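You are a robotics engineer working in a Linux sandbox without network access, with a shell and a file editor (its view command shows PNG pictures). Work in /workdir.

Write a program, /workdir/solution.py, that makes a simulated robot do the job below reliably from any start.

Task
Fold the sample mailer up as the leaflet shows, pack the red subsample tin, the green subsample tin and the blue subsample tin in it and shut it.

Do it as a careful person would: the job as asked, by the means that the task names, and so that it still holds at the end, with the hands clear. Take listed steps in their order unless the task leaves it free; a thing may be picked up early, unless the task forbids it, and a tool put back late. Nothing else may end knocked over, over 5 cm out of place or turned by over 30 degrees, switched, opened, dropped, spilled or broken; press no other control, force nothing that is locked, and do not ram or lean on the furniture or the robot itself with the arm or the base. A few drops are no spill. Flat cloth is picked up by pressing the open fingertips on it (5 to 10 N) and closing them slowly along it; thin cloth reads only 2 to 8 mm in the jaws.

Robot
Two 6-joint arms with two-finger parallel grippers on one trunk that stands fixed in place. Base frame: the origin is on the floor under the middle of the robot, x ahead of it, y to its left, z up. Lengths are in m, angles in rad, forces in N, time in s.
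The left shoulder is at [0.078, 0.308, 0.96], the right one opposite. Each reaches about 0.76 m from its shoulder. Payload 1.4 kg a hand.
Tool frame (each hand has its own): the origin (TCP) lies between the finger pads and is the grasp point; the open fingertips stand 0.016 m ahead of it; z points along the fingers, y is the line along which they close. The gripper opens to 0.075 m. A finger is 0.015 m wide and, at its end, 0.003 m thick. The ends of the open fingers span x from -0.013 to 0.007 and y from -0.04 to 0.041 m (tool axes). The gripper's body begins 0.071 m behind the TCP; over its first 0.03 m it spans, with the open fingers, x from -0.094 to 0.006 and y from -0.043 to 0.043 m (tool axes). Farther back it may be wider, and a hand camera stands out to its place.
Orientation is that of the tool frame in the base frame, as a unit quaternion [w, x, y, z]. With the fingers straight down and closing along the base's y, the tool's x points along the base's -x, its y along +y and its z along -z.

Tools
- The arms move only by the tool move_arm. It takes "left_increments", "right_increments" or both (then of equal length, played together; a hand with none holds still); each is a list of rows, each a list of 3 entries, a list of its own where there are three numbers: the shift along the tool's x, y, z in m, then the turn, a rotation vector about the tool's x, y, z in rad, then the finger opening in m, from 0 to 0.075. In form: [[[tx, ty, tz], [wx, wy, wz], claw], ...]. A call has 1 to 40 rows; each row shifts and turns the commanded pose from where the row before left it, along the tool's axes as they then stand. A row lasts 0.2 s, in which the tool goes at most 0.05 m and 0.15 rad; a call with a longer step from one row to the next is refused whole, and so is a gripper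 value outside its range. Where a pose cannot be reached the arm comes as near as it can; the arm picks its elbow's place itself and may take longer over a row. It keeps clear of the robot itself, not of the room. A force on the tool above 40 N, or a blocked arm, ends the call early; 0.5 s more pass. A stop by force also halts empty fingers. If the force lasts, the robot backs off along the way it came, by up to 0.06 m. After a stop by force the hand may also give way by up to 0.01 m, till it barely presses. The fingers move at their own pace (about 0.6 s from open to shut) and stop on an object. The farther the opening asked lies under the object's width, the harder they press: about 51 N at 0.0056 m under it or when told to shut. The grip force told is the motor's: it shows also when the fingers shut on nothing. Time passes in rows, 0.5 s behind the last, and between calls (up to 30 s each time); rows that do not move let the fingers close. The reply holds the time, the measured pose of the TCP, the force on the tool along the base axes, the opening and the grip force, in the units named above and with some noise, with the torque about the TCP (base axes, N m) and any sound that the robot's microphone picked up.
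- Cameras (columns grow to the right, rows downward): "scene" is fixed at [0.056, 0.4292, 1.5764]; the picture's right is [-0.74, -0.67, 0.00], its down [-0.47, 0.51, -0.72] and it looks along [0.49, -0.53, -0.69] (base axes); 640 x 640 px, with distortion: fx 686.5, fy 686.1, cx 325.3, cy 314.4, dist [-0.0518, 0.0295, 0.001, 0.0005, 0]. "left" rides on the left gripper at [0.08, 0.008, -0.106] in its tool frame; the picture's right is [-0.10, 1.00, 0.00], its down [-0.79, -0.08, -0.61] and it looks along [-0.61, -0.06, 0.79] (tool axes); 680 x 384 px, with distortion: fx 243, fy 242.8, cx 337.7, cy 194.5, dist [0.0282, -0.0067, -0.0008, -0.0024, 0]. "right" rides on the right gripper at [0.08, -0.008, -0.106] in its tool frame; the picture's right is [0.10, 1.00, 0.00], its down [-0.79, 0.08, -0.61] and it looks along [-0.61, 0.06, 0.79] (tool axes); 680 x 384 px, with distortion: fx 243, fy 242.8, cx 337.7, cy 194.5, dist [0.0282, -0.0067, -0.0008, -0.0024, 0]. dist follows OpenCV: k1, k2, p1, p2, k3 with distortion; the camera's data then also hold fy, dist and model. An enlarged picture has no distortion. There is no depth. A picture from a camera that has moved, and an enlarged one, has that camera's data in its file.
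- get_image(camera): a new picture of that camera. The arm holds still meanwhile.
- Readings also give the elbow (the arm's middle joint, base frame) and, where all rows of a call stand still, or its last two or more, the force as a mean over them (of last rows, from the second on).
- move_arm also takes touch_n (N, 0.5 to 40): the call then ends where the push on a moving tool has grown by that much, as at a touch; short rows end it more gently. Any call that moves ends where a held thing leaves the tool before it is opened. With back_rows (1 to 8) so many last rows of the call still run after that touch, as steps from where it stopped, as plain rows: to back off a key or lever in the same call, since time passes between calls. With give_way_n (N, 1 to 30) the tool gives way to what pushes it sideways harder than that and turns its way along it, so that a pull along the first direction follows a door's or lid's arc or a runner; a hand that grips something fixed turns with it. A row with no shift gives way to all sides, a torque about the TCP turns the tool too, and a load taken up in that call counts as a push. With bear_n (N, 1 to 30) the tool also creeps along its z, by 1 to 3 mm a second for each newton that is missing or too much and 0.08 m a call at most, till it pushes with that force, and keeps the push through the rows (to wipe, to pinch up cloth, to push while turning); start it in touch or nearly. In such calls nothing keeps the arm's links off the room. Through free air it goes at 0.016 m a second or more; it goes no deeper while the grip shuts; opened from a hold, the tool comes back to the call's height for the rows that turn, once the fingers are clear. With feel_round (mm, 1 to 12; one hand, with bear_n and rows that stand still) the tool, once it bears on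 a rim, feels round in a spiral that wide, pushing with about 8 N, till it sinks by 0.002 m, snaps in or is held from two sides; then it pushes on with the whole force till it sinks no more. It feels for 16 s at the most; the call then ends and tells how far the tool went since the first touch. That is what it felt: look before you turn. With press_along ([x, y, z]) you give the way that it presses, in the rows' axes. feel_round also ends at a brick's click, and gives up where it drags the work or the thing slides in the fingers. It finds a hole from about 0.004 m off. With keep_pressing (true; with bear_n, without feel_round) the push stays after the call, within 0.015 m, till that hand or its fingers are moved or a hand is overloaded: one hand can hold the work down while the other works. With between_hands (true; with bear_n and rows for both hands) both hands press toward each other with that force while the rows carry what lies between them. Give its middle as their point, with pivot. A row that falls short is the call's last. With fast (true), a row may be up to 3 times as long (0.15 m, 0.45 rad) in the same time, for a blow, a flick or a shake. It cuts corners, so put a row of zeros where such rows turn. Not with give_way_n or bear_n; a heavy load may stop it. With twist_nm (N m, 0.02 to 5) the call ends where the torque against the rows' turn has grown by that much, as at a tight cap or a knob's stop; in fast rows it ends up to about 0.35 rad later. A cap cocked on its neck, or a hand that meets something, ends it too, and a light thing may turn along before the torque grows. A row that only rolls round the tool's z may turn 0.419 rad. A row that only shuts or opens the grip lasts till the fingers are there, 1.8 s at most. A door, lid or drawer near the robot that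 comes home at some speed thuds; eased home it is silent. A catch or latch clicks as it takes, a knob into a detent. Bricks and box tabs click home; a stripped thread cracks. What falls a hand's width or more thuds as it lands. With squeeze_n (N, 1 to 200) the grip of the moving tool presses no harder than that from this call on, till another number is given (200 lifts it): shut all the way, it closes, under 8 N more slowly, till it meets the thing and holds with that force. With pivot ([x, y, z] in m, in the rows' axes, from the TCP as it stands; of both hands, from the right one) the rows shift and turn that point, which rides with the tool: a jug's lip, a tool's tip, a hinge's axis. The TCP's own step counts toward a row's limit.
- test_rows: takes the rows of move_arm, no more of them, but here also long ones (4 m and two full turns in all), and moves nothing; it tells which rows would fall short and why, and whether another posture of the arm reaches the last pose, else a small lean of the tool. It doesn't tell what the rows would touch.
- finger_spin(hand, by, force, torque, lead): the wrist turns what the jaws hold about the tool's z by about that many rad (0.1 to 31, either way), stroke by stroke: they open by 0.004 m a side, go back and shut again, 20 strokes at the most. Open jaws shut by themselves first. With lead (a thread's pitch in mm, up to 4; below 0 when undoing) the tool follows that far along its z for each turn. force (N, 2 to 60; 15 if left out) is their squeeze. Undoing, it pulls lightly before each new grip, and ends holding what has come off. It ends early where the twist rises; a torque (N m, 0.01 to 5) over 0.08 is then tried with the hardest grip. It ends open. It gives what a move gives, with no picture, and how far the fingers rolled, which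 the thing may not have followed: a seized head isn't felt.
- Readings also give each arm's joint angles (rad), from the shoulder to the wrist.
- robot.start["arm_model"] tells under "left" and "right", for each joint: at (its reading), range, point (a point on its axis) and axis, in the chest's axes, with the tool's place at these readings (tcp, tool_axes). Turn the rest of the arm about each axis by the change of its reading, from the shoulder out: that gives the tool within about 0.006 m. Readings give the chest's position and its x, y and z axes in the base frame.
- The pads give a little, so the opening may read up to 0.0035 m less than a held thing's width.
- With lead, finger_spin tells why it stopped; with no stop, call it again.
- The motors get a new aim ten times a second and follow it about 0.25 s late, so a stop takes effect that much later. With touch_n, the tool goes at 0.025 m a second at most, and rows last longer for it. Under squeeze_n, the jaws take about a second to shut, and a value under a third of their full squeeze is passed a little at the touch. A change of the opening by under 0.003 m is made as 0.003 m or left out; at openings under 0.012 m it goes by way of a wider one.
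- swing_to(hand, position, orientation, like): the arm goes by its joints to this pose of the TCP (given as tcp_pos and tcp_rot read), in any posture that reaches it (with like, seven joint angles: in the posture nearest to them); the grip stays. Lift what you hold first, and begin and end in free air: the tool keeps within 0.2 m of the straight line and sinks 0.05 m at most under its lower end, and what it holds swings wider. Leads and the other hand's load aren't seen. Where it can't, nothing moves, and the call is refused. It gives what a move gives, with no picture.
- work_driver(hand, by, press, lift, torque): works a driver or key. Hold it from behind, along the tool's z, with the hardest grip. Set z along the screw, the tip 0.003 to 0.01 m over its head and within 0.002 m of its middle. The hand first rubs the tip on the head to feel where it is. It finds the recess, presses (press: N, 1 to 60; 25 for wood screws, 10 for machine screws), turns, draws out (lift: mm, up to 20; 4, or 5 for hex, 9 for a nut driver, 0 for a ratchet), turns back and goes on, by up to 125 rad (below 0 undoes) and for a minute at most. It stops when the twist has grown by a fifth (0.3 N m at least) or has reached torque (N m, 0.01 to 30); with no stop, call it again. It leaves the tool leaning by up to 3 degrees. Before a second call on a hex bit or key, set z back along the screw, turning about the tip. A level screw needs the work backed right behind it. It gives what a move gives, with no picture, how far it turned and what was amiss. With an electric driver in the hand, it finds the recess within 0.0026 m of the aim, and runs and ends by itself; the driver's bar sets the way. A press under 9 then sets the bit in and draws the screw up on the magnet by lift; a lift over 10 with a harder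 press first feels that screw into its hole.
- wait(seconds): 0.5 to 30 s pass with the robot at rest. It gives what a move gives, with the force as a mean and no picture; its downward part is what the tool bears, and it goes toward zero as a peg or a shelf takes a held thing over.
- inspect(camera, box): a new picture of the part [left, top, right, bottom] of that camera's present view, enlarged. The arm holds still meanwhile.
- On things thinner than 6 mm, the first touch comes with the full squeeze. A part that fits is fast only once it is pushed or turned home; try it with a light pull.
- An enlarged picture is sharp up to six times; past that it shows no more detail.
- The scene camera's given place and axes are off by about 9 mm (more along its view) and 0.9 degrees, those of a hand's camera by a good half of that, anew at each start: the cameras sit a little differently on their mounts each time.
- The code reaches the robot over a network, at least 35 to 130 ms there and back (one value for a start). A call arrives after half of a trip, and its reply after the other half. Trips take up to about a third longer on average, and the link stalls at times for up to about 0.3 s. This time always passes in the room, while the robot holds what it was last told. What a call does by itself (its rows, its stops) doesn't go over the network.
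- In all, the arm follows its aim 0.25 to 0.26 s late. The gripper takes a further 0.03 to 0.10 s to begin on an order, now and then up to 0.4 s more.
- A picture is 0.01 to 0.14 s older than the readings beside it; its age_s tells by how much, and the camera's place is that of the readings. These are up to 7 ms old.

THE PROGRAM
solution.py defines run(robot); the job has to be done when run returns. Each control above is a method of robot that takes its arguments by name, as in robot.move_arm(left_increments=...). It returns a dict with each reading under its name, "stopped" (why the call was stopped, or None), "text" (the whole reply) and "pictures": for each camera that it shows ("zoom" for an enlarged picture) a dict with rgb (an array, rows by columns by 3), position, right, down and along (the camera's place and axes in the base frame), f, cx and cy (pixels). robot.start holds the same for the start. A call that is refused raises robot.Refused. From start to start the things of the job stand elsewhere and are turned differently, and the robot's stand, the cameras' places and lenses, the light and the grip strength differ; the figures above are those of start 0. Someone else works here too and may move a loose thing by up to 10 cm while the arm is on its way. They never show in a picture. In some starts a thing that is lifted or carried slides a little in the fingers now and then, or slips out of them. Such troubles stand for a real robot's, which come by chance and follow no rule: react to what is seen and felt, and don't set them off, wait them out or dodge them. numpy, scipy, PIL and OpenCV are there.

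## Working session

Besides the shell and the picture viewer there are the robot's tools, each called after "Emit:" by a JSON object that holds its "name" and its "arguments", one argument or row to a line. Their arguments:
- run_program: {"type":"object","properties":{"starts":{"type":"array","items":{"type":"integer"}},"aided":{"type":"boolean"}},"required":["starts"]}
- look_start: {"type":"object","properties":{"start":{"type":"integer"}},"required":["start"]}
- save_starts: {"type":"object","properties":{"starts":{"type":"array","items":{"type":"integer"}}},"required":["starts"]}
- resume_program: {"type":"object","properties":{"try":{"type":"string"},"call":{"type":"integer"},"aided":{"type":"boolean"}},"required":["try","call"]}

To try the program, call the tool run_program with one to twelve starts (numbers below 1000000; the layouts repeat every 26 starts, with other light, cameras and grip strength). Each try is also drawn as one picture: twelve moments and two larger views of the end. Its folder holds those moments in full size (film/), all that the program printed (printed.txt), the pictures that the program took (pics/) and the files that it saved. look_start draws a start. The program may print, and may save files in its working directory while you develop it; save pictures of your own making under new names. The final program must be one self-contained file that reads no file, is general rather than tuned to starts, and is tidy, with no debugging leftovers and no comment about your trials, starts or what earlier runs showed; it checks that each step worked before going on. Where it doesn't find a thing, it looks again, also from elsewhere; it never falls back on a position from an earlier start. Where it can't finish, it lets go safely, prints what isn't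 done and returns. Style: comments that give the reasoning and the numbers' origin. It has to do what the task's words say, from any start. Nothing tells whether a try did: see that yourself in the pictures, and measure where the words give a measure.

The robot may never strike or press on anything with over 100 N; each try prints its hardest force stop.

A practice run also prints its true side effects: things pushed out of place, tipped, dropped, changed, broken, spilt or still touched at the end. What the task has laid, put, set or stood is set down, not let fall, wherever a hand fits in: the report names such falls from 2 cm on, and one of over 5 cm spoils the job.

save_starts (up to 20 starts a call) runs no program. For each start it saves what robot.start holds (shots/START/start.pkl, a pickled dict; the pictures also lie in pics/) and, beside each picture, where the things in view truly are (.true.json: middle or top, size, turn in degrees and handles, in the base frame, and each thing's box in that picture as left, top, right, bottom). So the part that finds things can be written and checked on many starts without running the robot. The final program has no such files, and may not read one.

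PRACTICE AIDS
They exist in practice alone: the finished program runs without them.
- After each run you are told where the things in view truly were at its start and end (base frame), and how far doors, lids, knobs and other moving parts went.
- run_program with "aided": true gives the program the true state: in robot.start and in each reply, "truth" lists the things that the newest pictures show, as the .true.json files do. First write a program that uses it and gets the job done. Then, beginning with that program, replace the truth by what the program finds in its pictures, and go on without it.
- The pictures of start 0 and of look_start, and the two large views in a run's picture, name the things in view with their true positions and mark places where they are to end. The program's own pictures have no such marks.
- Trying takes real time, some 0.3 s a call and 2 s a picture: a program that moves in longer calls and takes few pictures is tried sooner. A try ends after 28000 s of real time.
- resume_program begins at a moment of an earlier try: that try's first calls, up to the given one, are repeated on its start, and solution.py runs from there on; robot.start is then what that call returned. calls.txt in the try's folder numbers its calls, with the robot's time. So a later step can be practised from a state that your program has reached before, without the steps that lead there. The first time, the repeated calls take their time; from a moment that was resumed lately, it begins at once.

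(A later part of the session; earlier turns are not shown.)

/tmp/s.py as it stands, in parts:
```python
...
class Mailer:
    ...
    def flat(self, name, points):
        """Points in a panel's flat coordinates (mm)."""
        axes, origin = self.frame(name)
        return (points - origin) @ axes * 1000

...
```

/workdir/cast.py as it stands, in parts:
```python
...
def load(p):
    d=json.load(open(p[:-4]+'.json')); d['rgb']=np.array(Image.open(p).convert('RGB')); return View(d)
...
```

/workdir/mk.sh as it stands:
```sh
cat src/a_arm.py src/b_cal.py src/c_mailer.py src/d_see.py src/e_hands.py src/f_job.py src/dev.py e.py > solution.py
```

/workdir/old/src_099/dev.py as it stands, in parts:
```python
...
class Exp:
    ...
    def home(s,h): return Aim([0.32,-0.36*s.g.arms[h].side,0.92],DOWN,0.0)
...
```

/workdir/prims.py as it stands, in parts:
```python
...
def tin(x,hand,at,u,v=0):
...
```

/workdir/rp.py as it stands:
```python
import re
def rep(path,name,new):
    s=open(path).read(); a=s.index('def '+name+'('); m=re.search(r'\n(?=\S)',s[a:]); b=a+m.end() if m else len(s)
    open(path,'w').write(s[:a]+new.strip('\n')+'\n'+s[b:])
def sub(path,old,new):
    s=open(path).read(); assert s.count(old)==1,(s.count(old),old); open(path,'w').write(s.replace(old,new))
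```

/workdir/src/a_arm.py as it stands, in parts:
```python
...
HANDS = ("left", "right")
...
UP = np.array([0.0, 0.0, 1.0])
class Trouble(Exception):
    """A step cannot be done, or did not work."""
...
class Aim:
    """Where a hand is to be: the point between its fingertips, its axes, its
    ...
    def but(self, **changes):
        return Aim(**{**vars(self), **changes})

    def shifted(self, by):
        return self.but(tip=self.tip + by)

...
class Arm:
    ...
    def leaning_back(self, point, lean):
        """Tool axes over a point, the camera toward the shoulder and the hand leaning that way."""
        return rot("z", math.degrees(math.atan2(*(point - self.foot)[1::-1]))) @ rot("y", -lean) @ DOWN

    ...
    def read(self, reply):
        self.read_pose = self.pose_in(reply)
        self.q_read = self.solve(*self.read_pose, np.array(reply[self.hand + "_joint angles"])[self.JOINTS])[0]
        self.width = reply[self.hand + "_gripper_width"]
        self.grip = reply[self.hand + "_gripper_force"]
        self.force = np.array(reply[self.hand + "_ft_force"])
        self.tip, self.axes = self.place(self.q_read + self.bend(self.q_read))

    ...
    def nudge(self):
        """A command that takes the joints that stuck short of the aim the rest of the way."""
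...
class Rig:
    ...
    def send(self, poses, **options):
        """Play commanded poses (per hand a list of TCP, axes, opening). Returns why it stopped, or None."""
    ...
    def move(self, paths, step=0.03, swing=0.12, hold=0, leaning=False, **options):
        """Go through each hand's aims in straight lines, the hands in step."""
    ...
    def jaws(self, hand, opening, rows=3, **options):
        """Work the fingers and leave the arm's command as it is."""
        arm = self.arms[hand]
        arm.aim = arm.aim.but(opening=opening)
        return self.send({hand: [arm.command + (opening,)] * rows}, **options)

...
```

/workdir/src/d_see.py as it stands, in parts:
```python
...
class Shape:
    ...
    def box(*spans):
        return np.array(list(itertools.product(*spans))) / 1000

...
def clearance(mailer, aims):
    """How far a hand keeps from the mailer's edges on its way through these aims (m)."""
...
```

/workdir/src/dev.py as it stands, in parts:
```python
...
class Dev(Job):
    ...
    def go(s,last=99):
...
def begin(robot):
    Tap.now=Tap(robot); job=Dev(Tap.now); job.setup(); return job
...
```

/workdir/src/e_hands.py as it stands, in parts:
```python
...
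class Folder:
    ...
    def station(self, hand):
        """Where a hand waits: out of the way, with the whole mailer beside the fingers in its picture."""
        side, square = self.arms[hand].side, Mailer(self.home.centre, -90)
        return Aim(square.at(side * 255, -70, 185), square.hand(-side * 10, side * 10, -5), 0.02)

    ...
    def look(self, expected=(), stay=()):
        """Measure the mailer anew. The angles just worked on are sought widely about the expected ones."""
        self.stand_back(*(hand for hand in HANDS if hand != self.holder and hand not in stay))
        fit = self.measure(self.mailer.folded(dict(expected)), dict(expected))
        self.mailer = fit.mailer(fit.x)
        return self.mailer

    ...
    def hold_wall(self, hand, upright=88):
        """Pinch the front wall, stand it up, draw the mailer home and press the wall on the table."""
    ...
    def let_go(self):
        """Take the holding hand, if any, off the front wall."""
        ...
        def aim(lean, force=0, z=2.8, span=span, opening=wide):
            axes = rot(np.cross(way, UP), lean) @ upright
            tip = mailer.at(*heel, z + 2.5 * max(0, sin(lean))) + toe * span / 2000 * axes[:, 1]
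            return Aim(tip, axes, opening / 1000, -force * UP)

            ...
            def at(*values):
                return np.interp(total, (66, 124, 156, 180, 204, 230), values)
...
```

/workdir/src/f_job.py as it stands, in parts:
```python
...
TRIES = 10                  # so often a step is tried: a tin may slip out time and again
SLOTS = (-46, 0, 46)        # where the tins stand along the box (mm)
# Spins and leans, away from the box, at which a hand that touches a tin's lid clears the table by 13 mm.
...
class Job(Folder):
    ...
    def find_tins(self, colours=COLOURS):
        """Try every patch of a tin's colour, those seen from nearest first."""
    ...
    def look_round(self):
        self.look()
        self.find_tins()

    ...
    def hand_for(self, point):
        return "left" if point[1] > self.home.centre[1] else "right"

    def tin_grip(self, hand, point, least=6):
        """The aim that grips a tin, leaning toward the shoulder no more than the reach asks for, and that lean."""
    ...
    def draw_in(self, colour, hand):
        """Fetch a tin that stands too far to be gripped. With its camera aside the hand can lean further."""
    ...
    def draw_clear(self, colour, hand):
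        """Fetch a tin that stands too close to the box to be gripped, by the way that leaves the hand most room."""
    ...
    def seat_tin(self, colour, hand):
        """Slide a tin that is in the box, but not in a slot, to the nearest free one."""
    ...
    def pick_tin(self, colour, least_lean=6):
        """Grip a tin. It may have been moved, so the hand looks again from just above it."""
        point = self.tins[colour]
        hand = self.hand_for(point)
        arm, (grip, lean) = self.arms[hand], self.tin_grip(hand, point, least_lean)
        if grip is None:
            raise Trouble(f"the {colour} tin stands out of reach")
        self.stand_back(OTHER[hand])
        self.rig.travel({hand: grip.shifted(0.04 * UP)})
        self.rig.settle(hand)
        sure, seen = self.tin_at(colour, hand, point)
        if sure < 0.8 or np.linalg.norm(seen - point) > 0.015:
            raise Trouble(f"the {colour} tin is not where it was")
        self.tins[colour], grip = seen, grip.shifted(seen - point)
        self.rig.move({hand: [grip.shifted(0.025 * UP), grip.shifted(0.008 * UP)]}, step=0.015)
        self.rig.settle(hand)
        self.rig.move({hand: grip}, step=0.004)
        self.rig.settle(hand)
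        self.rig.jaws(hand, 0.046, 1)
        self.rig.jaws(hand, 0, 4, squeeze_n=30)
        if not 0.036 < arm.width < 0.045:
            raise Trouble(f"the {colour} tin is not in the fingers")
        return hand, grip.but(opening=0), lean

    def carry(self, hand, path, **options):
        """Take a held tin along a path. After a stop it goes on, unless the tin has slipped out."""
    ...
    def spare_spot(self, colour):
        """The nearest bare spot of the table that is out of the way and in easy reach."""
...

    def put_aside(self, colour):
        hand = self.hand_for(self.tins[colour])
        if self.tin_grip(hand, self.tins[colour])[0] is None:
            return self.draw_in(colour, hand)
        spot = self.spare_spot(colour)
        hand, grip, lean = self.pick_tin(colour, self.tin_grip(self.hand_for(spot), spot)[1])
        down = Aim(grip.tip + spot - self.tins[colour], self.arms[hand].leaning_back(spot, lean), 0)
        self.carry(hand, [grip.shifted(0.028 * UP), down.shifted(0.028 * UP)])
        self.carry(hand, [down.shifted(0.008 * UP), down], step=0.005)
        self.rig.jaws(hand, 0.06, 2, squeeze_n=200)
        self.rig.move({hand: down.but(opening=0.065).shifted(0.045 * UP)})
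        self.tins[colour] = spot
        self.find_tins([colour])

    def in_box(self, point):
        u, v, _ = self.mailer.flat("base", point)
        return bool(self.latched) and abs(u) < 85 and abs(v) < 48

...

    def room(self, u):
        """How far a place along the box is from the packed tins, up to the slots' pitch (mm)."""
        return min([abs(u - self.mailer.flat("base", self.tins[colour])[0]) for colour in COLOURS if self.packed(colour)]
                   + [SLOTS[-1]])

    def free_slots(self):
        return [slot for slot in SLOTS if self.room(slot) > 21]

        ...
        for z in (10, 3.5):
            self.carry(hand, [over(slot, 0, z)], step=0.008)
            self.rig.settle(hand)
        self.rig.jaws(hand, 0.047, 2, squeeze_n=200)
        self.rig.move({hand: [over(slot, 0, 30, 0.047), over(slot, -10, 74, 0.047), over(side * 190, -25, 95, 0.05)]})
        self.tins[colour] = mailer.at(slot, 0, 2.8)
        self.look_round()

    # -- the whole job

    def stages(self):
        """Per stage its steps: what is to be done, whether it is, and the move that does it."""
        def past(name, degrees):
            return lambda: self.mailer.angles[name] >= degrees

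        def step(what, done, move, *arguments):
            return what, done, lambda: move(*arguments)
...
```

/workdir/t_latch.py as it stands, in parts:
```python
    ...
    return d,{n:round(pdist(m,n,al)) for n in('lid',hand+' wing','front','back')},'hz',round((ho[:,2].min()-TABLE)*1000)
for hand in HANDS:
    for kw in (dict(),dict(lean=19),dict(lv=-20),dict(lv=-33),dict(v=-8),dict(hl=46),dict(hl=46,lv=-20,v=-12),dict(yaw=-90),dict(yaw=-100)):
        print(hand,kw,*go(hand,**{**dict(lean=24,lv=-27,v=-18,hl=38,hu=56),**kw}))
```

Emit:
{"name": "run_program", "arguments": {
  "starts": [120,104],
  "aided": true
}}

```text
start 120: the program ran to its end; ended at 513 s after 449 calls; force stops 0; side effects: none; picture: runs/143_start120/film.png
truly, at the start (base frame, m): sample mailer middle [0.463, -0.224, 0.741], turned 165.0 degrees; subsample tin middle [0.456, 0.127, 0.749], turned -116.0 degrees; sample mailer inside top [0.461, -0.227, 0.743], turned 165.0 degrees; subsample tin middle [0.514, -0.038, 0.749], turned -82.0 degrees; subsample tin middle [0.653, -0.468, 0.749], turned 108.0 degrees; sample mailer right back ear middle [0.333, -0.27, 0.741], turned to 0.0 degrees (shut 90.0, open 0.0); sample mailer right wall top middle [0.313, -0.183, 0.741], turned to -0.0 degrees (shut 90.0, open 0.0); sample mailer right outer wall middle [0.344, -0.191, 0.741], turned to -0.0 degrees (shut 90.0, open 0.0); sample mailer right inner wall middle [0.283, -0.174, 0.741], turned to -0.0 degrees (shut 90.0, open 0.0); sample mailer right lid wing middle [0.321, -0.35, 0.741], turned to 0.0 degrees (shut 90.0, open 0.0); sample mailer back wall middle [0.441, -0.301, 0.741], turned to -0.0 degrees (shut 90.0, open 0.0); sample mailer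 right front ear middle [0.375, -0.118, 0.741], turned to -0.0 degrees (shut 90.0, open 0.0); sample mailer lid middle [0.42, -0.377, 0.741], turned to -0.0 degrees (shut 90.0, open 0.0); sample mailer front wall middle [0.484, -0.146, 0.741], turned to 0.0 degrees (shut 90.0, open 0.0); sample mailer tuck flap middle [0.401, -0.45, 0.741], turned to -0.0 degrees (shut 90.0, open 0.0); sample mailer left back ear middle [0.55, -0.33, 0.741], turned to 0.0 degrees (shut 90.0, open 0.0)
truly, at the end (base frame, m): sample mailer middle [0.463, -0.224, 0.741], turned 165.0 degrees; subsample tin middle [0.456, 0.127, 0.749], turned -116.0 degrees; sample mailer inside top [0.461, -0.227, 0.743], turned 165.0 degrees; subsample tin middle [0.514, -0.038, 0.749], turned -82.0 degrees; subsample tin middle [0.653, -0.468, 0.749], turned 108.0 degrees; sample mailer back wall middle [0.441, -0.301, 0.741], turned to -0.0 degrees (shut 90.0, open 0.0); sample mailer right outer wall middle [0.344, -0.191, 0.741], turned to -0.0 degrees (shut 90.0, open 0.0); sample mailer right back ear middle [0.333, -0.27, 0.741], turned to 0.0 degrees (shut 90.0, open 0.0); sample mailer front wall middle [0.484, -0.146, 0.741], turned to 0.0 degrees (shut 90.0, open 0.0); sample mailer right wall top middle [0.313, -0.183, 0.741], turned to -0.0 degrees (shut 90.0, open 0.0); sample mailer right front ear middle [0.375, -0.118, 0.741], turned to -0.0 degrees (shut 90.0, open 0.0); sample mailer right inner wall middle [0.283, -0.174, 0.741], turned to -0.0 degrees (shut 90.0, open 0.0); sample mailer lid middle [0.42, -0.377, 0.741], turned to -0.0 degrees (shut 90.0, open 0.0); sample mailer right lid wing middle [0.321, -0.35, 0.741], turned to 0.0 degrees (shut 90.0, open 0.0); sample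 mailer left outer wall middle [0.581, -0.256, 0.741], turned to -0.0 degrees (shut 90.0, open 0.0); sample mailer left back ear middle [0.55, -0.33, 0.741], turned to 0.0 degrees (shut 90.0, open 0.0)
truly, parts that move: sample mailer right back ear turns from 90 (shut) to 0 (open) degrees: 0 at the start, 0 to 0 on the way, 0 at the end; sample mailer right wall top turns from 90 (shut) to 0 (open) degrees: -0 at the start, -0 to -0 on the way, -0 at the end; sample mailer right outer wall turns from 90 (shut) to 0 (open) degrees: -0 at the start, -0 to -0 on the way, -0 at the end; sample mailer right inner wall turns from 90 (shut) to 0 (open) degrees: -0 at the start, -0 to -0 on the way, -0 at the end; sample mailer right lid wing turns from 90 (shut) to 0 (open) degrees: 0 at the start, 0 to 0 on the way, 0 at the end; sample mailer back wall turns from 90 (shut) to 0 (open) degrees: -0 at the start, -0 to -0 on the way, -0 at the end; sample mailer right front ear turns from 90 (shut) to 0 (open) degrees: -0 at the start, -0 to -0 on the way, -0 at the end; sample mailer lid turns from 90 (shut) to 0 (open) degrees: -0 at the start, -0 to -0 on the way, -0 at the end

start 104: the program ran to its end; ended at 499 s after 449 calls; force stops 0; side effects: none; picture: runs/143_start104/film.png
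truly, at the start (base frame, m): sample mailer middle [0.474, -0.143, 0.741], turned -88.0 degrees; subsample tin middle [0.545, 0.081, 0.749], turned 179.0 degrees; sample mailer inside top [0.478, -0.143, 0.743], turned -88.0 degrees; subsample tin middle [0.511, 0.187, 0.749], turned 0.0 degrees; subsample tin middle [0.594, -0.366, 0.749], turned 173.0 degrees; sample mailer front wall middle [0.394, -0.146, 0.741], turned to -0.0 degrees (shut 90.0, open 0.0); sample mailer right front ear middle [0.398, -0.258, 0.741], turned to -0.0 degrees (shut 90.0, open 0.0); sample mailer left front ear middle [0.392, -0.033, 0.741], turned to -0.0 degrees (shut 90.0, open 0.0); sample mailer right outer wall middle [0.477, -0.266, 0.741], turned to -0.0 degrees (shut 90.0, open 0.0); sample mailer right wall top middle [0.478, -0.298, 0.741], turned to -0.0 degrees (shut 90.0, open 0.0); sample mailer right inner wall middle [0.479, -0.33, 0.741], turned to 0.0 degrees (shut 90.0, open 0.0); sample mailer left outer wall middle [0.47, -0.021, 0.741], turned to -0.0 degrees (shut 90.0, open 0.0); sample mailer left wall top middle [0.469, 0.012, 0.741], turned to -0.0 degrees (shut 90.0, open 0.0); sample mailer back wall middle [0.555, -0.141, 0.741], turned to -0.0 degrees (shut 90.0, open 0.0); sample mailer right back ear middle [0.556, -0.253, 0.741], turned to 0.0 degrees (shut 90.0, open 0.0); sample mailer left inner wall middle [0.469, 0.043, 0.741], turned to -0.0 degrees (shut 90.0, open 0.0)
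truly, at the end (base frame, m): sample mailer middle [0.474, -0.143, 0.741], turned -88.0 degrees; subsample tin middle [0.545, 0.081, 0.749], turned 179.0 degrees; sample mailer inside top [0.478, -0.143, 0.743], turned -88.0 degrees; subsample tin middle [0.511, 0.187, 0.749], turned 0.0 degrees; subsample tin middle [0.594, -0.366, 0.749], turned 173.0 degrees; sample mailer right front ear middle [0.398, -0.258, 0.741], turned to -0.0 degrees (shut 90.0, open 0.0); sample mailer right outer wall middle [0.477, -0.266, 0.741], turned to -0.0 degrees (shut 90.0, open 0.0); sample mailer front wall middle [0.394, -0.146, 0.741], turned to -0.0 degrees (shut 90.0, open 0.0); sample mailer right wall top middle [0.478, -0.298, 0.741], turned to -0.0 degrees (shut 90.0, open 0.0); sample mailer right inner wall middle [0.479, -0.33, 0.741], turned to 0.0 degrees (shut 90.0, open 0.0); sample mailer right back ear middle [0.556, -0.253, 0.741], turned to 0.0 degrees (shut 90.0, open 0.0); sample mailer back wall middle [0.555, -0.141, 0.741], turned to -0.0 degrees (shut 90.0, open 0.0); sample mailer left front ear middle [0.392, -0.033, 0.741], turned to -0.0 degrees (shut 90.0, open 0.0); sample mailer left inner wall middle [0.469, 0.043, 0.741], turned to -0.0 degrees (shut 90.0, open 0.0); sample mailer left outer wall middle [0.47, -0.021, 0.741], turned to -0.0 degrees (shut 90.0, open 0.0); sample mailer right lid wing middle [0.637, -0.242, 0.741], turned to 0.0 degrees (shut 90.0, open 0.0)
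truly, parts that move: sample mailer front wall turns from 90 (shut) to 0 (open) degrees: -0 at the start, -0 to -0 on the way, -0 at the end; sample mailer right front ear turns from 90 (shut) to 0 (open) degrees: -0 at the start, -0 to -0 on the way, -0 at the end; sample mailer left front ear turns from 90 (shut) to 0 (open) degrees: -0 at the start, -0 to -0 on the way, -0 at the end; sample mailer right outer wall turns from 90 (shut) to 0 (open) degrees: -0 at the start, -0 to -0 on the way, -0 at the end; sample mailer right wall top turns from 90 (shut) to 0 (open) degrees: -0 at the start, -0 to -0 on the way, -0 at the end; sample mailer right inner wall turns from 90 (shut) to 0 (open) degrees: 0 at the start, 0 to 0 on the way, 0 at the end; sample mailer left outer wall turns from 90 (shut) to 0 (open) degrees: -0 at the start, -0 to -0 on the way, -0 at the end; sample mailer left wall top turns from 90 (shut) to 0 (open) degrees: -0 at the start, -0 to -0 on the way, -0 at the end
```

```bash
cd /workdir; python3 - <<'E'
import pickle,glob,numpy as np
np.set_printoptions(precision=1,suppress=True,linewidth=220)
A=[x for r in sorted(glob.glob('runs/143_*')) for x in pickle.load(open(r+'/nudge.pkl','rb'))]
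for v in range(4):
    R=np.array([r for k,r in A if k==v])*1000; E=np.linalg.norm(R,axis=2)
    print('variant',v,len(E)); print(np.percentile(E,[50,90],axis=0)); print('creep',np.percentile(np.linalg.norm(R[:,5]-R[:,4],axis=1),[50,90,100]))
    for tol in (1.5,2,2.5):
        k=[next((i for i in range(5) if e[i]<=tol),4) for e in E]; f=E[np.arange(len(E)),k]; print(' tol',tol,'rounds',round(np.mean(k),1),np.percentile(f,[50,90,100]))
E
```

```text
variant 0 64
[[2.7 2.6 2.1 1.7 2.2 2.5]
 [3.9 4.9 3.9 4.8 4.6 4.6]]
creep [0.7 2.1 4.7]
 tol 1.5 rounds 2.6 [1.3 3.9 6. ]
 tol 2 rounds 1.7 [1.6 2.  5.3]
 tol 2.5 rounds 1.2 [1.8 2.2 4. ]
variant 1 64
[[2.9 2.5 2.  2.  1.9 1.8]
 [4.3 5.5 3.8 4.  3.7 3.3]]
creep [0.4 1.4 3.7]
 tol 1.5 rounds 2.5 [ 1.3  3.7 14.2]
 tol 2 rounds 1.7 [ 1.6  2.3 14.2]
 tol 2.5 rounds 1.2 [ 1.8  2.4 14.2]
variant 2 64
[[2.6 2.6 2.1 2.  1.9 1.9]
 [3.8 4.7 4.  3.8 3.3 3. ]]
creep [0.4 1.  2.4]
 tol 1.5 rounds 2.7 [1.4 2.7 4.6]
 tol 2 rounds 1.8 [1.6 2.4 4.6]
 tol 2.5 rounds 1.0 [1.9 2.5 4.6]
variant 3 64
[[2.6 3.  2.2 2.  1.9 1.9]
 [4.2 6.2 3.6 3.6 3.1 3.3]]
creep [0.5 1.4 2.2]
 tol 1.5 rounds 3.2 [1.7 3.1 4.3]
 tol 2 rounds 2.0 [1.9 2.8 4.3]
 tol 2.5 rounds 1.2 [2.  2.4 3.9]
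```

```bash
cd /workdir; grep -n "settle(" src/e_hands.py src/f_job.py | grep -v '("left")\|("right")\|(hand)'; python3 - <<'E'
from rp import sub,rep
import re
def method(path,name,new):
    s=open(path).read()
    a=s.index('    def '+name+'('); m=re.search(r'\n\n(?=    def |    # --|\ndef )|\n*\Z',s[a:]); s=s[:a]+new.strip('\n')+s[a+m.start():]
    open(path,'w').write(s)
open('rp.py','a').write('''
def method(path,name,new):
    s=open(path).read()
    a=s.index('    def '+name+'('); m=re.search(r'\\n\\n(?=    def |    # --|\\ndef )|\\n*\\Z',s[a:]); s=s[:a]+new.strip('\\n')+s[a+m.start():]
    open(path,'w').write(s)
''')
method('src/a_arm.py','settle','''
    def settle(self, hand):
        """Take up what friction has left of the way to the aim. A joint that comes unstuck jumps by
        2 to 3 mm, so this takes some tries. Where two leave over 7 mm, something holds the hand off."""
        arm = self.arms[hand]
        for most in (np.inf, np.inf, 0.007, 0.007):
            if 0.0022 < np.linalg.norm(arm.tip - arm.aim.tip) < most:
                self.send({hand: [arm.nudge() + (arm.aim.opening,)]})
''')
F='src/f_job.py'
sub(F,'SLOTS = (-46, 0, 46)        # where the tins stand along the box (mm)','SLOTS = (-48, 0, 48)        # where the tins stand along the box (mm); beyond 55 a wing would land on them')
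sub(F,'''        """Grip a tin. It may have been moved, so the hand looks again from just above it."""''','''        """Grip a tin. It may have been moved, so the hand looks again from just above it.

        Returns the hand, the aim at which it truly has the tin, and its lean.
        """''')
sub(F,'''        return hand, grip.but(opening=0), lean
''','''        miss = (arm.tip - grip.tip) @ grip.axes * [1, 0, 1]     # across the jaws the tin has centred itself
        return hand, grip.but(opening=0).shifted(grip.axes @ miss), lean
''')
method(F,'put_aside','''
    def put_down(self, hand, down):
        self.carry(hand, [down.shifted(0.008 * UP), down], step=0.005)
        self.rig.jaws(hand, 0.06, 2, squeeze_n=200)
        self.rig.move({hand: down.but(opening=0.065).shifted(0.045 * UP)})

    def put_aside(self, colour):
        hand = self.hand_for(self.tins[colour])
        if self.tin_grip(hand, self.tins[colour])[0] is None:
            return self.draw_in(colour, hand)
        spot = self.spare_spot(colour)
        hand, grip, lean = self.pick_tin(colour, self.tin_grip(self.hand_for(spot), spot)[1])
        down = Aim(grip.tip + spot - self.tins[colour], self.arms[hand].leaning_back(spot, lean), 0)
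        self.carry(hand, [grip.shifted(0.028 * UP), down.shifted(0.028 * UP)])
        self.put_down(hand, down)
        self.tins[colour] = spot
        self.find_tins([colour])
''')
s=open(F).read(); a=s.index('    def room(self, u):'); b=s.index('    # -- the whole job')
s=s[:a]+'''    def free_slots(self, colour):
        """The slots that the other tins leave to this one, each shifted off a neighbour that crowds it."""
        others = [self.mailer.flat("base", point)[0] for other, point in self.tins.items()
                  if other != colour and self.in_box(point)]

        def room(u):
            return min([abs(u - other) for other in others] + [SLOTS[-1]])

        return [max(range(slot - 3, slot + 4), key=lambda u: room(u) - 0.1 * abs(u - slot))
                for slot in SLOTS if room(slot) > 22]

    def pack(self, colour):
        """Do what brings a tin nearer to its place in the box."""
        self.let_go()
        point = self.tins[colour]
        hand = self.hand_for(point)
        grip, lean = self.tin_grip(hand, point)
        if np.linalg.norm(self.mailer.centre - self.home.centre) > 0.03 or abs(self.mailer.yaw - self.home.yaw) > 8:
            self.hold_wall(self.hand_for(self.mailer.centre))
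            self.let_go()
            self.find_tins()
        elif self.in_box(point):
            self.seat_tin(colour, hand)
        elif grip and clearance(self.mailer, [self.station(hand), grip.shifted(0.04 * UP), grip]) < 0.012:
            self.draw_clear(colour, hand)
        elif lean > 26:     # leaning further, the hand would not get over the box's side
            self.put_aside(colour)
        else:
            self.set_in(colour)

    def set_in(self, colour):
        """Set a tin down in the box. Each hand fills its slots from the farthest, so no tin passes over another."""
        hand, grip, lean = self.pick_tin(colour)
        arm = self.arms[hand]
        mailer, side = self.look(stay=[hand]), arm.side
        waiting = sum(not self.in_box(point) and self.hand_for(point) == hand for point in self.tins.values())
        slot = self.free_slots(colour)[::-side][:waiting][-1]
        axes, held = mailer.hand(side * 90, side * lean), (grip.tip - self.tins[colour]) @ grip.axes

        def over(u, v, z, opening=0.0):
            return Aim(mailer.at(u, v, z) + axes @ held, axes, opening)

        # Round the lid's wing before the hand turns, and low for as long as can be, lest the tin slip out.
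        u, v, _ = mailer.flat("base", grip.tip)
        corners = [mailer.at(side * max(side * u, 235), v, 42), mailer.at(side * 235, -30, 42)]
        way = [grip.shifted(0.032 * UP), *(Aim(tip, arm.leaning_back(tip, lean), 0) for tip in corners),
               over(side * 195, -25, 48), over(side * 160, -20, 86), over(slot, -10, 80), over(slot, -4, 45),
               over(slot, 0, 27)]
        self.carry(hand, way)
        for z in (10, 3.5):
            self.rig.settle(hand)
            self.carry(hand, [over(slot, 0, z)], step=0.008)
        if arm.tip[2] > arm.aim.tip[2] + 0.011:
            self.carry(hand, way[::-1])
            self.put_down(hand, grip)
            raise Trouble(f"the {colour} tin came down on something")
        self.rig.settle(hand)
        self.rig.jaws(hand, 0.047, 2, squeeze_n=200)
        self.rig.move({hand: [over(slot, 0, 30, 0.047), over(slot, -10, 74, 0.047), over(side * 190, -25, 95, 0.05)]})
        self.tins[colour] = mailer.at(slot, 0, 2.8)
        self.look_round()

'''+s[b:]
open(F,'w').write(s)
E
cat > e.py <<'E'


def run(robot):
    begin(robot).go()
E
sh mk.sh; time python3 mock.py all | cut -c1-200 | grep -v "^    " | tr '\n' ';' | cut -c1-1500
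```

```text
src/e_hands.py:698:        self.rig.settle(*HANDS)Traceback (most recent call last):
  File "/workdir/mock.py", line 85, in <module>
    try: job.go(int(opt.get('last',99))); print(n,'ok calls',job.robot.n,'time',round(m.t),'rows',m.rows,'pics',job.robot.pics)
         ~~~~~~^^^^^^^^^^^^^^^^^^^^^^^^^
  File "solution.py", line 2567, in go
    for s.stage,steps in list(enumerate(s.stages()))[s.stage:last+1]: s.work_through(steps)
                                                                      ~~~~~~~~~~~~~~^^^^^^^
  File "solution.py", line 2351, in work_through
    self.attempt(what, move)
    ~~~~~~~~~~~~^^^^^^^^^^^^
  File "solution.py", line 2555, in attempt
    try: move()
         ~~~~^^
  File "solution.py", line 2288, in <lambda>
    return what, done, lambda: move(*arguments)
                               ~~~~^^^^^^^^^^^^
  File "solution.py", line 2499, in survey
    T=Mailer(*truth_mailer(things(s.robot.start))[:2]); G=globals(); G['find_flat']=lambda *a:T; G['front_edge']=lambda e:EDGES[s.layout]; G['TableMap']=lambda *a:s; super().survey()
                                                                                                                                                                      ~~~~~~~~~~~~~~^^
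  File "/workdir/mock.py", line 79, in survey
    _survey(s); h=s.home
    ~~~~~~~^^^
  File "solution.py", line 1932, in survey
    sights = [self.see(hand) for hand in HANDS]
              ~~~~~~~~^^^^^^
  File "solution.py", line 2481, in see
    x=super().see(hand,points); x.view.index=s.robot.pics-1; x.view.truth=things(s.robot.last); return x
  File "solution.py", line 1222, in see
    return Sight(arm, picture, arm.read_pose, [hull for each in self.arms.values() for hull in hand_hulls(each, each is arm)])
                                                                                               ~~~~~~~~~~^^^^^^^^^^^^^^^^^^^
  File "solution.py", line 845, in hand_hulls
    return [arm.tip + part @ arm.axes.T for part in hand_parts(arm.width)[:5 if own else None]]
                                                    ~~~~~~~~~~~~~~~~~~~~~^^^^^^^^^^^^^^^^^^^^^
KeyError: slice(None, 5, None)

real	0m0.394s
user	0m0.541s
sys	0m0.041s
```

```bash
cd /workdir; grep -n "hand_parts\|^def clearance" *.py | grep -v "^solution\|^zone" | cut -c1-140; sed -n 381,740p src/e_hands.py
```

```text
geo.py:3:def hand_parts(opening):
geo.py:22:    o={k:tip+p@ax.T for k,p in hand_parts(opening).items()}
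    def poke_back(self, hand):
        """Nudge the back wall, which rests anywhere in a band of ten degrees, to just short of upright.

        Further out, its ear would stand in the inner wall's way; further in, the lid's wing would.
        """
        side = self.arms[hand].side

        def behind(angle, force=0.0, gap=0):
            bent = mailer.folded({"back": angle})
            axes = rot(mailer.axes[:, 0], max(angle, 84) - 90) @ mailer.hand(side * 90, side * 58)
            return Aim(bent.on("lid", side * 72, 163.5, 18.6 - gap), axes, 0.04, force * bent.normal("back"))

        for goal in (85, 88, 91):
            mailer = self.hold_wall(OTHER[hand])
            near = behind(mailer.angles["back"], gap=15)
            self.rig.travel({hand: near.drawn_back(0.085)})
            self.rig.move({hand: near})
            self.rig.move({hand: behind(goal, 0.6)}, step=0.006)
            self.rig.move({hand: behind(80, gap=6)}, step=0.008)
            self.rig.move({hand: behind(80, gap=6).drawn_back(0.085)})
            if self.look({"back": 85}).angles["back"] >= 81:
                return

    # -- ears and sides

    def fold_ear(self, hand, wall):
        """Push an ear round with shut fingers and hold it there."""
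        mailer, side = self.hold_wall(OTHER[hand]), self.arms[hand].side
        name, outward = f"{hand} {wall} ear", side * mailer.axes[:, 0]
        first, top = mailer.angles[name], 138
        # Rows: the ear's angle, the hand's spin, its lean outward and its lean to the back.
        if wall == "front":
            table = (90, 75, 45, -10), (120, 90, 42, 0)
        elif first < 38:    # a back ear that points back has to be fetched from behind first
            table, top = ((-12, -30, 42, -14), (10, -30, 44, -28), (50, -30, 44, -30), (70, -30, 46, -36), (92, -30, 50, -34)), 94
        else:
            table = (45, 80, 45, -32), (70, 80, 43, -28), (110, 80, 42, -26), (138, 80, 38, -30)

        def push(angle, force=1.6, gap=0.0):
            bent, (angles, *columns) = mailer.folded({name: angle}), zip(*table)
            spin, lean_u, lean_v = (np.interp(angle, angles, column) for column in columns)
            aim = touching(bent, name, side * 122, 73.5 if wall == "back" else -73.5,
                           mailer.hand(side * spin, side * lean_u, lean_v), force)
            return aim.shifted(-gap * bent.normal(name))

        near = push(first, 0, 0.009)
        self.rig.travel({hand: near.shifted(0.07 * outward + 0.02 * UP)})
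        self.rig.move({hand: [near.shifted(0.04 * outward + 0.01 * UP), near]})
        self.rig.crank(hand, push, first, top, lead=20, most=2.5)
        self.robot.wait(seconds=6)
        out = push(top - 62, 0)
        self.rig.move({hand: [push(top - 25, 0), push(top - 45, 0), out, out.shifted(0.04 * outward),
                              out.shifted(0.08 * outward + 0.05 * UP)]}, step=0.02)
        self.look({name: 0.57 * top})

    def raise_side(self, hand):
        """Hook a finger under a side flap and stand it up; it comes to rest at 47 degrees."""
        mailer, side = self.hold_wall(OTHER[hand]), self.arms[hand].side
        outer, top, inner = (f"{hand} {part}" for part in ("outer", "top", "inner"))
        first, outward = max(mailer.angles[outer], 0), side * mailer.axes[:, 0]
        tipped = mailer.rolled(hand) - mailer.angles[outer]

        def swing(angle, effort=1):
            bent = mailer.folded({outer: angle, top: np.interp(angle - first, (0, 25), (0, 8 * effort)),
                                  inner: np.interp(angle - first, (0, 4, 25), (tipped, tipped + 10, 18 + 7 * effort))})
            push = effort * bent.frame(inner)[0] @ [-side * np.interp(angle, (8, 25), (0.8, -0.3)), 0, 1.2]
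            edge = bent.on(inner, side * 213.7, -18, -1.4)
            under = edge + min(0.012, (edge[2] - TABLE - 0.003) / cos(48)) * mailer.hand(0, side * 48)[:, 2]
            on_face = astride(mailer, side, bent.on(inner, side * 197, -18, -1.4), 48,
                              np.interp(angle, (30, 80), (0, -35)), 0.044, 1, push)
            return astride(mailer, side, under, 48, 0, 0.044, 1, push).toward(on_face, np.interp(angle, (10, 28), (0, 1)))

        under = swing(first, 0)
        before = under.shifted(0.022 * outward)
        self.rig.travel({hand: before.shifted(0.04 * UP)})
        self.rig.move({hand: before.shifted(0.005 * UP)})
        self.rig.settle(hand)
        self.rig.move({hand: [before, under]}, step=0.006)
        self.rig.crank(hand, swing, first, max(28, first + 4), lead=7, most=2)
        self.rig.crank(hand, swing, max(28, first + 4), 92, lead=14, most=2)
        self.robot.wait(seconds=3)
        self.rig.move({hand: [swing(75, 0.5), swing(58, 0), swing(42, 0), swing(42, 0).drawn_back(0.035)]}, step=0.015)
        self.look({outer: 47, top: 3, inner: 16})

    def roll_side(self, hand):
        """Roll the inner wall over the ears into the box, then lever its tab into the slot."""
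        mailer, side = self.hold_wall(OTHER[hand]), self.arms[hand].side
        outer, top, inner = (f"{hand} {part}" for part in ("outer", "top", "inner"))

        def roll(total, gap=0):
            # Pushed close to its crease, the inner wall takes the other two panels along before it bends.
            def at(*values):
                return np.interp(total, (66, 124, 156, 180, 204, 230), values)
            wall, rim = at(47, 92, 92, 91, 90, 89), at(3, 9, 36, 56, 76, 82)
            bent = mailer.folded({outer: wall, top: rim, inner: total - wall - rim})
            push = bent.frame(inner)[0] @ [side * at(0, 0.3, 1.6, 2, 2, 1.4), 0, at(0, 1.5, 3.8, 3.8, 3.6, 2.2)]
            point = bent.on(inner, side * at(170, 170, 170, 171, 173, 186), -18, -1.4 - gap) + 0.002 * UP
            return astride(mailer, side, point, at(48, 44, 28, 18, 16, 8), at(-10, -35, -31, -29, -29, -27),
                           at(0.04, 0.04, 0.04, 0.04, 0.04, 0.038), -1, push)

        def stand(wall, gap=0):
            bent = mailer.folded({outer: wall})
            return astride(mailer, side, bent.on(outer, side * 144, -18, -1.4 - gap), 48, np.interp(wall, (47, 92), (-10, -35)),
                           0.074, 1, 2 * (gap == 0) * bent.normal(outer))

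        clicks = self.rig.clicks
        if mailer.rolled(hand) < 110:
            self.rig.travel({hand: roll(66, 16).drawn_back(0.05)})
            self.rig.move({hand: [roll(66, 16), roll(66, 6)]}, step=0.015)
            for first, last in ((66, 124), (124, 160), (160, 204), (204, 230)):
                self.rig.crank(hand, roll, first, last, lead=24, most=3)
        else:       # a flap that has sprung back stays curled, and goes over the ears by itself as its wall is stood up
            near = stand(mailer.angles[outer], 10)
            self.rig.travel({hand: near.drawn_back(0.05)})
            self.rig.move({hand: near}, step=0.015)
            self.rig.crank(hand, stand, mailer.angles[outer], 92, lead=16, most=3)
            self.rig.move({hand: [astride(mailer, side, mailer.at(side * 95, -15, z), lean, -29, opening, 1, stand(90).push - force * UP)
                                  for z, lean, opening, force in ((38, 26, 0.056, 0), (34, 8, 0.038, 3))]}, step=0.008)
        if self.look({outer: 89, top: 82, inner: 59}, stay=HANDS).angles[outer] > 75 and self.rig.clicks == clicks:
            self.latch(hand)
        upright = astride(self.mailer, side, self.mailer.at(side * 103.6, -15, 47), 0, -24, 0.0275, 1)
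        # Rolled inward, this wrist is close to the other hand, so it leans back out as the fingers open.
        self.rig.move({hand: self.arms[hand].aim.toward(upright, 0.25).but(opening=0.026, push=(0, 0, 0))}, hold=2, squeeze_n=200)
        self.rig.move({hand: [upright, upright.shifted(0.035 * UP), upright.shifted(mailer.axes @ [side * 0.08, -0.02, 0.06])]}, step=0.02)
        # A loose wall springs back to 50 degrees. One that was upright before has clicked already.
        shut = {outer: 89.5, top: 88, inner: 91.5, f"{hand} front ear": 90, f"{hand} back ear": 90}
        if self.rig.clicks == clicks and mailer.angles[outer] < 85:
            self.look({outer: 70, top: 45, inner: 45})
        elif self.look(shut).angles[outer] > 80:
            self.latched.add(hand)
            self.mailer = self.mailer.folded(shut)

    def latch(self, hand):
        """Clamp the doubled side wall (85.1 to 94.6 mm from the middle, 61 high) and roll it inward till it clicks."""
        mailer, side, clicks = self.mailer, self.arms[hand].side, self.rig.clicks

        def deep(z, opening):
            return astride(mailer, side, mailer.at(side * 94.6, -15, z), 0, -24, opening, 1)

        def rolled(lean, bite):
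            depth = (bite + 9.5 * sin(lean)) / cos(lean)
            width = 9.5 * cos(lean) + depth * sin(lean)
            return astride(mailer, side, mailer.at(side * 85.1, -15, 61 - depth), -lean, -24, width / 1000, -1, -8 * UP).but(opening=0)

        # The fingers have to bite 12 mm deep, and the wedge of the wall lifts them by up to 6 as they close.
        for bite in (18, 22, 16):
            self.rig.move({hand: [deep(36, 0.028), deep(35, 0.016), deep(35, 0.0095).but(opening=0)]},
                          step=0.002, swing=0.05, hold=3, squeeze_n=200)
            if self.mailer.flat("base", self.arms[hand].tip)[2] > 50:       # a finger stands on the wall's top
                return
            self.rig.move({hand: deep(35, 0.0095).but(opening=0.013)}, hold=1)
            self.rig.move({hand: deep(61 - bite, 0.0095).but(opening=0.013)}, step=0.005)
            self.rig.settle(hand)
            self.rig.move({hand: deep(61 - bite, 0.0095).but(opening=0)}, hold=6, squeeze_n=30)
            for lean in (14, 19, 24):
                self.rig.move({hand: rolled(lean, bite)}, swing=0.04)
                if self.rig.clicks > clicks:
                    return

    def press_rim(self, hand):
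        """Press a side wall's narrow top flat: rolling leaves its inner edge up to 15 degrees high."""
        self.let_go()
        mailer, side = self.mailer, self.arms[hand].side

        def press(gap, force=0):
            return Aim(mailer.at(side * 87, -8, 61 + gap), mailer.hand(side * 90, -side * 5, -10), 0, -force * UP)

        beside = press(45).shifted(0.07 * side * mailer.axes[:, 0])
        self.rig.travel({hand: beside})
        self.rig.move({hand: [press(25), press(6)]}, step=0.015)
        self.rig.settle(hand)
        self.rig.move({hand: [press(0), press(0, 14)]}, step=0.005)
        self.robot.wait(seconds=6)
        self.rig.move({hand: [press(0), press(25), beside]})
        self.look()

    # -- the lid

    def bend_lid_back(self, hand):
        """Bend the lid backward, out of the wrists' way."""
        mailer, side = self.hold_wall(OTHER[hand]), self.arms[hand].side

        def push(angle, force=3, gap=0):
            bent = mailer.folded({"lid": -angle})
            axes = mailer.hand(side * 90, side * 32, np.interp(angle, (0, 55), (-38, -20)))
            return Aim(bent.on("lid", side * 52, 184.4, 3.9 + gap), axes, 0, -force * bent.normal("lid"))

        first = -mailer.angles["lid"]
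        before = push(min(first, 0), 0, 40).shifted(0.04 * side * mailer.axes[:, 0])
        self.rig.travel({hand: before})
        self.rig.move({hand: push(first, 0, 8)})
        self.rig.crank(hand, push, first, 56, lead=18, most=2)
        self.rig.move({hand: [push(35, 0), push(10, 0), before]})
        self.look({"lid": -18})

    def crack_wing(self, hand):
        """Pinch a wing and turn it about its crease; it comes to rest at 50 degrees."""
        mailer, side, name = self.hold_wall(OTHER[hand], 90), self.arms[hand].side, f"{hand} wing"

        def pinch(angle, lid, opening=0.0, depth=12):
            bent = mailer.folded({name: angle, "lid": lid})
            z, x = (bent.frame(name)[0] @ way for way in ([-side * cos(20), -sin(20), 0], [side * sin(20), -cos(20), 0]))
            return Aim(bent.on(name, side * (81.7 + depth), 167.4), np.c_[x, np.cross(z, x), z], opening)

        first, lid = max(mailer.angles[name], 6), max(mailer.angles["lid"], -14)
        # The hand cannot lean as far back as the lid does, but its tips go along the wing as it stands.
        way_in = [pinch(first, lid, 0.056).but(tip=mailer.on(name, side * (81.7 + depth), 167.4)) for depth in (72, 12)]
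        self.rig.travel({hand: way_in[0].shifted(0.02 * UP)})
        self.rig.move({hand: way_in})
        self.rig.move({hand: pinch(first, lid, 0.012)}, step=0.006)
        self.rig.jaws(hand, 0, 4, squeeze_n=200)
        self.rig.move({hand: [pinch(angle, np.interp(angle, (first, 50), (lid, -4)))
                              for angle in np.linspace(first, 98, 7)[1:]]}, swing=0.08)
        self.robot.wait(seconds=4)
        self.rig.move({hand: [pinch(80, -4), pinch(62, -4)]})
        self.rig.jaws(hand, 0.04, 2)
        self.rig.move({hand: pinch(62, -4, 0.04).drawn_back(0.06)})
        self.rig.travel({hand: pinch(15, -10, 0.056, 75)})
        self.look({name: 52, "lid": mailer.angles["lid"]})

    def fold_wing(self, hand):
        """Push a wing on round, then clamp it against the lid, so that it rests just inside square."""
        mailer, side, name = self.hold_wall(OTHER[hand], 90), self.arms[hand].side, f"{hand} wing"
        first, lid = mailer.angles[name], mailer.angles["lid"]
        axes = rot(mailer.axes[:, 0], -8) @ rot(UP, -side * 12) @ mailer.hand(side * 90, side * 68)
        back = jaw_line(axes, mailer.axes[:, 1])

        def push(angle, effort=1, gap=0):
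            bent = mailer.folded({name: angle, "lid": lid + effort * np.interp(angle, (first, first + 15, max(90, first + 20), 120), (0, 4, 0, -4))})
            point = bent.on(name, side * np.interp(angle, (60, 120), (113.7, 117.7)), 165.4,
                            -1.4 - gap - np.interp(angle, (0, 90), (5, 0)))
            force = effort * np.interp(angle, (first, first + 25), (0.5, 2))
            return Aim(point + 0.028 * back, axes, 0.056, force * bent.normal(name))

        def clamp(depth, opening):
            corner = mailer.on("lid", side * 83, 167.4, -2)
            return Aim(corner + (axes[:, 2] * depth - back * opening / 2) / 1000, axes, opening / 1000)

        near = push(first, 0, 8)
        self.rig.travel({hand: near.drawn_back(0.045).shifted(0.02 * UP)})
        self.rig.move({hand: [near.drawn_back(0.045), near]})
        for start, end in ((first, 95), (95, 128)):
            self.rig.crank(hand, push, start, end, lead=22, most=2.5)
        self.rig.move({hand: [clamp(36, 44), clamp(45, 36), clamp(48, 29)]}, step=0.005, hold=1)
        self.robot.wait(seconds=6)
        self.rig.move({hand: [clamp(45, 44), clamp(25, 58), clamp(-10, 62), clamp(-50, 62)]}, step=0.012)
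        self.look({name: 96, "lid": lid})

    def crack_tuck(self, hand):
        """Pinch the tuck flap and turn it about its crease; it comes to rest at 50 degrees."""
        mailer, side = self.hold_wall(OTHER[hand], 90), self.arms[hand].side
        first, lid = mailer.angles["tuck"], mailer.angles["lid"]

        def pinch(angle, lid, opening=0.0, askew=0):
            axes = rot(mailer.axes[:, 0], angle + lid + askew) @ mailer.hand(side * 90, side * 50)
            return Aim(mailer.folded({"tuck": angle, "lid": lid}).on("tuck", side * 45, 231.2), axes, opening)

        askew = max(0, 6 - first - lid)     # the hand cannot lean as far back as the lid does
        round_it = pinch(first, lid, 0.056, askew)
        self.rig.travel({hand: round_it.drawn_back(0.065).shifted(0.03 * side * mailer.axes[:, 0])})
        self.rig.move({hand: [round_it.drawn_back(0.065), round_it]})
        self.rig.move({hand: pinch(first + askew, lid, 0.012)})
        self.rig.jaws(hand, 0, 4, squeeze_n=200)
        self.rig.move({hand: [pinch(angle, min(lid, 76 - angle)) for angle in np.linspace(first + askew, 96, 7)[1:]]}, swing=0.08)
        self.robot.wait(seconds=4)
        self.rig.move({hand: [pinch(76, lid), pinch(54, lid)]})
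        self.rig.jaws(hand, 0.04, 2)
        self.rig.move({hand: pinch(54, lid, 0.04).drawn_back(0.07)})
        self.look({"tuck": 50, "lid": lid})

    def crease_lid(self):
        """Swing the lid nearly shut with a fingertip on the tuck flap; it comes to rest at 36 degrees."""
        self.let_go()
        mailer = self.mailer
        first, tuck = mailer.angles["lid"], mailer.angles["tuck"]

        def push(lid, effort=1, gap=0.0):
            # This close to its crease, the flap bends by only 12 degrees.
            bent = mailer.folded({"lid": lid, "tuck": tuck + effort * np.interp(lid - first, (0, 60), (0, 12))})
            axes = mailer.hand(15, 15, -22)
            force = effort * np.interp(lid - first, (0, 30, 80), (0.2, 1.2, 1.9))
            return touching(bent, "tuck", 10, 228, axes, force, (0, force * np.interp(lid, (0, 80), (-0.3, 0.4)))
                            ).shifted(-gap * bent.normal("tuck"))

        near = push(first, 0, 0.01)
        self.rig.travel({"right": near.shifted(0.04 * UP + 0.13 * mailer.axes[:, 0])})
        self.rig.move({"right": [near.shifted(0.035 * UP), near]})
        self.rig.settle("right")
        self.rig.crank("right", push, first, 63, lead=12, most=1.5)
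        self.robot.wait(seconds=6)
        self.rig.move({"right": [push(52, 0.5), push(40, 0), push(28, 0), push(28, 0).shifted(0.03 * UP)]}, step=0.012)
        self.look({"lid": 36, "tuck": tuck})

    def tuck_in(self):
        """Bend the tuck flap with one finger till its edge is behind the front wall; the other finger
        then takes the lid down. Fingertips slide freely on the card, so nothing here rests on friction."""
        mailer = self.mailer
        back, rest, first = mailer.axes[:, 1], mailer.angles["lid"], mailer.angles["tuck"]

        def fence(u, gap, force=0.0, z=30):
            # The light box would slide, turn or tip, so the flat side of the left fingers lies across its back.
            axes = rot(UP, np.interp(u, (60, 120), (0, 15))) @ mailer.hand(0, -61)
            return Aim(mailer.at(-u, 58.9 + gap, z), axes, 0, -force * back)

        def on_flap(lid, tuck, reach, opening, on_tuck=0.0, on_lid=0.0, gap=0):
            bent, axes = mailer.folded({"lid": lid, "tuck": tuck}), mailer.hand(90, 20, 20 - max(lid, 45))
            return Aim(bent.on("tuck", -32, 209.2 + reach, -1.4 - gap) + jaw_line(axes, back) * opening / 2, axes, opening,
                       on_tuck * bent.normal("tuck") + on_lid * bent.normal("lid"))

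        def on_lid(lid, lean, opening, force):
            bent, axes = mailer.folded({"lid": lid}), mailer.hand(90, 20, -lean)
            return Aim(bent.on("lid", -32, 187, -1.4) - jaw_line(axes, back) * opening / 2, axes, opening, force * bent.normal("lid"))

        way_in = [fence(150, 12, z=70), fence(110, 12, z=50), fence(60, 10, z=38), fence(6, 10)]
        above = on_flap(rest, first, 34, 0.04, gap=30)
        self.rig.travel({"left": way_in[0], "right": above.drawn_back(0.02)})
        self.rig.move({"left": way_in[1:], "right": [above, above, on_flap(rest, first, 34, 0.04, gap=12)]})
        self.rig.settle(*HANDS)
        self.rig.move({"left": [fence(6, 0), fence(6, 0, 0.6)]}, step=0.003)
        # The lid gives by up to 14 degrees; at 48 the flap's edge still passes 25 mm over the front wall.
        # From 105 degrees on the flap fits behind that wall, and its crease takes 0.125 N m.
        high = max(rest + 2, 48)
        path = [on_flap(lid, tuck, *rest_of_row) for lid, tuck, *rest_of_row in (
            (rest, first, 34, 0.04), ((rest + high) / 2, 68, 33, 0.04, 1.4), (high, 80, 31, 0.04, 2.6), (high, 92, 30, 0.04, 3.4),
            (high, 104, 30, 0.036, 3.8), (high, 112, 30, 0.032, 4, 0.8), (high, 117, 31, 0.032, 4, 1.3)) if tuck >= first]
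        path += [on_flap(lid, 117, 31, 0.032, 4, 0.65 + 0.05 * (lid - rest)) for lid in (54, 60, 65, 70) if lid > high + 2]
        lag, (left, right) = np.zeros(3), self.arms.values()
        for aim in path:
            # Where the left fingers have got to tells how far the box has slid.
            slid = back * np.clip((left.tip - left.aim.tip) @ back, -0.012, 0.012)
            self.rig.move({"right": aim.shifted(slid + lag), "left": fence(6, 0, max(0.6, aim.push @ back - 0.5))}, step=0.005)
            lag = np.clip(lag + 0.7 * (aim.tip + slid - right.tip), -0.01, 0.01)
        # Let go of any sooner, the lid would pull the flap out again.
        down = [on_lid(*row).shifted(slid) for row in
                ((72, 38, 0.036, 2), (76, 24, 0.044, 2.5), (82, 12, 0.052, 3.5), (91, 10, 0.052, 6))]
        self.rig.move({"right": down, "left": [fence(6, 0, 1), fence(6, 2), fence(6, 8), fence(6, 10)]}, step=0.005, hold=3)
        self.rig.move({"left": way_in[-2::-1], "right": [down[-1].but(push=(0, 0, 0)).shifted(up * UP) for up in (0, 0.02, 0.06)]})
        self.look({"lid": 84, "tuck": 94})

    def press_lid(self):
        """Press the lid home and hold it there, so that its crease springs back less."""
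        mailer = self.mailer

        def press(lid, force=0.0, gap=0.0):
            bent = mailer.folded({"lid": lid})
            return touching(bent, "lid", 4, 189, mailer.hand(90, 20, -10)).but(push=-force * UP).shifted(gap * UP)

        first = mailer.angles["lid"]
        self.rig.travel({"right": press(first, gap=0.05)})
        self.rig.move({"right": press(first, gap=0.006)})
        self.rig.settle("right")
        self.rig.move({"right": [press(first, 1), press(max(first, 80), 3), press(90, 5), press(92, 8)]}, step=0.005)
        self.robot.wait(seconds=12)
        self.rig.move({"right": [press(90), press(90, gap=0.01), press(90, gap=0.06)]}, step=0.01)
        self.look({"lid": 90, "tuck": 90})
```

```bash
cd /workdir; sed -i 's/hand_parts/geo_parts/g' geo.py; python3 - <<'E'
from rp import sub
sub('src/e_hands.py','''        self.rig.settle(*HANDS)
''','''        for hand in HANDS:
            self.rig.settle(hand)
''')
E
sh mk.sh; time python3 mock.py all | cut -c1-200 | grep -v "^    " | cut -d' ' -f1-4 | tr '\n' ';' | cut -c1-1500; python3 - <<'E'
import pickle,glob,numpy as np
for r in sorted(glob.glob('runs/141_*'))+sorted(glob.glob('runs/132_*')):
    try: M=pickle.load(open(r+'/moves.pkl','rb'))
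    except Exception: continue
    o=[f"{m['by'][0]}/{m['h'][0]}:{np.round(m['before']*1000).astype(int)}>{np.round(m['tip']*1000).astype(int)}" for m in M if m['by'][1]=='settle' and m['by'][0] not in('pick_tin','set_in') and np.linalg.norm(m['tip'])>.007]
    if o: print(r[5:],*o)
E
```

```text
0 ok calls 469;1 ok calls 474;2 ok calls 470;3 ok calls 465;4 ok calls 475;5 ok calls 470;6 ok calls 475;7 ok calls 470;8 ok calls 484;9 ok calls 479;10 ok calls 474;11 ok calls 455;12 ok calls 470;13 ok calls 475;14 ok calls 459;15 ok calls 450;16 ok calls 496;17 ok calls 481;18 ok calls 490;19 ok calls 485;20 ok calls 485;21 ok calls 475;22 ok calls 465;23 ok calls 475;24 ok calls 459;25 ok calls 465;
141_start104 press_down/l:[ 1 -3  0]>[-8  2 -7]
141_start105 tuck_in/l:[-1  0  0]>[-3  1 -7]
141_start108 press_down/l:[-2  0 -4]>[-4  2 -6] hold_wall/l:[ 2 -3  2]>[-6  3 -6]
141_start94 press_down/l:[-4  1 -1]>[ 5 -4  6] tuck_in/l:[-4  1 -1]>[ -7   2 -11]
132_start51 tuck_in/r:[-19   6 -15]>[-13  14   2] press_lid/r:[-23   6 -16]>[-5 -6 -4] press_lid/r:[-4 13  0]>[ 8 31 24] crease_lid/r:[-3  8 -1]>[ 9 30 30] crease_lid/r:[ 0  8 -1]>[ 2 11  7]
132_start70 press_down/l:[-1  0 -4]>[-4  3 -6] latch/l:[ 1 -9  8]>[ 1 -8  8]
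132_start78 press_down/l:[-1 -1 -2]>[-8  4 -7]
132_start81 press_down/l:[ 3 -4 13]>[11 -7 16]
132_start85 hold_wall/r:[0 2 2]>[-5 -3 -5] hold_wall/l:[ 1 -2  1]>[-5  3 -5]
132_start91 crease_lid/r:[2 3 9]>[ -6   0 -11]
132_start95 drag_tin/l:[ 0  1 -2]>[-3  2 -7] tuck_in/l:[-3 -2  2]>[-9  1 -9]
real	3m45.937s
user	3m48.318s
sys	0m0.840s
```

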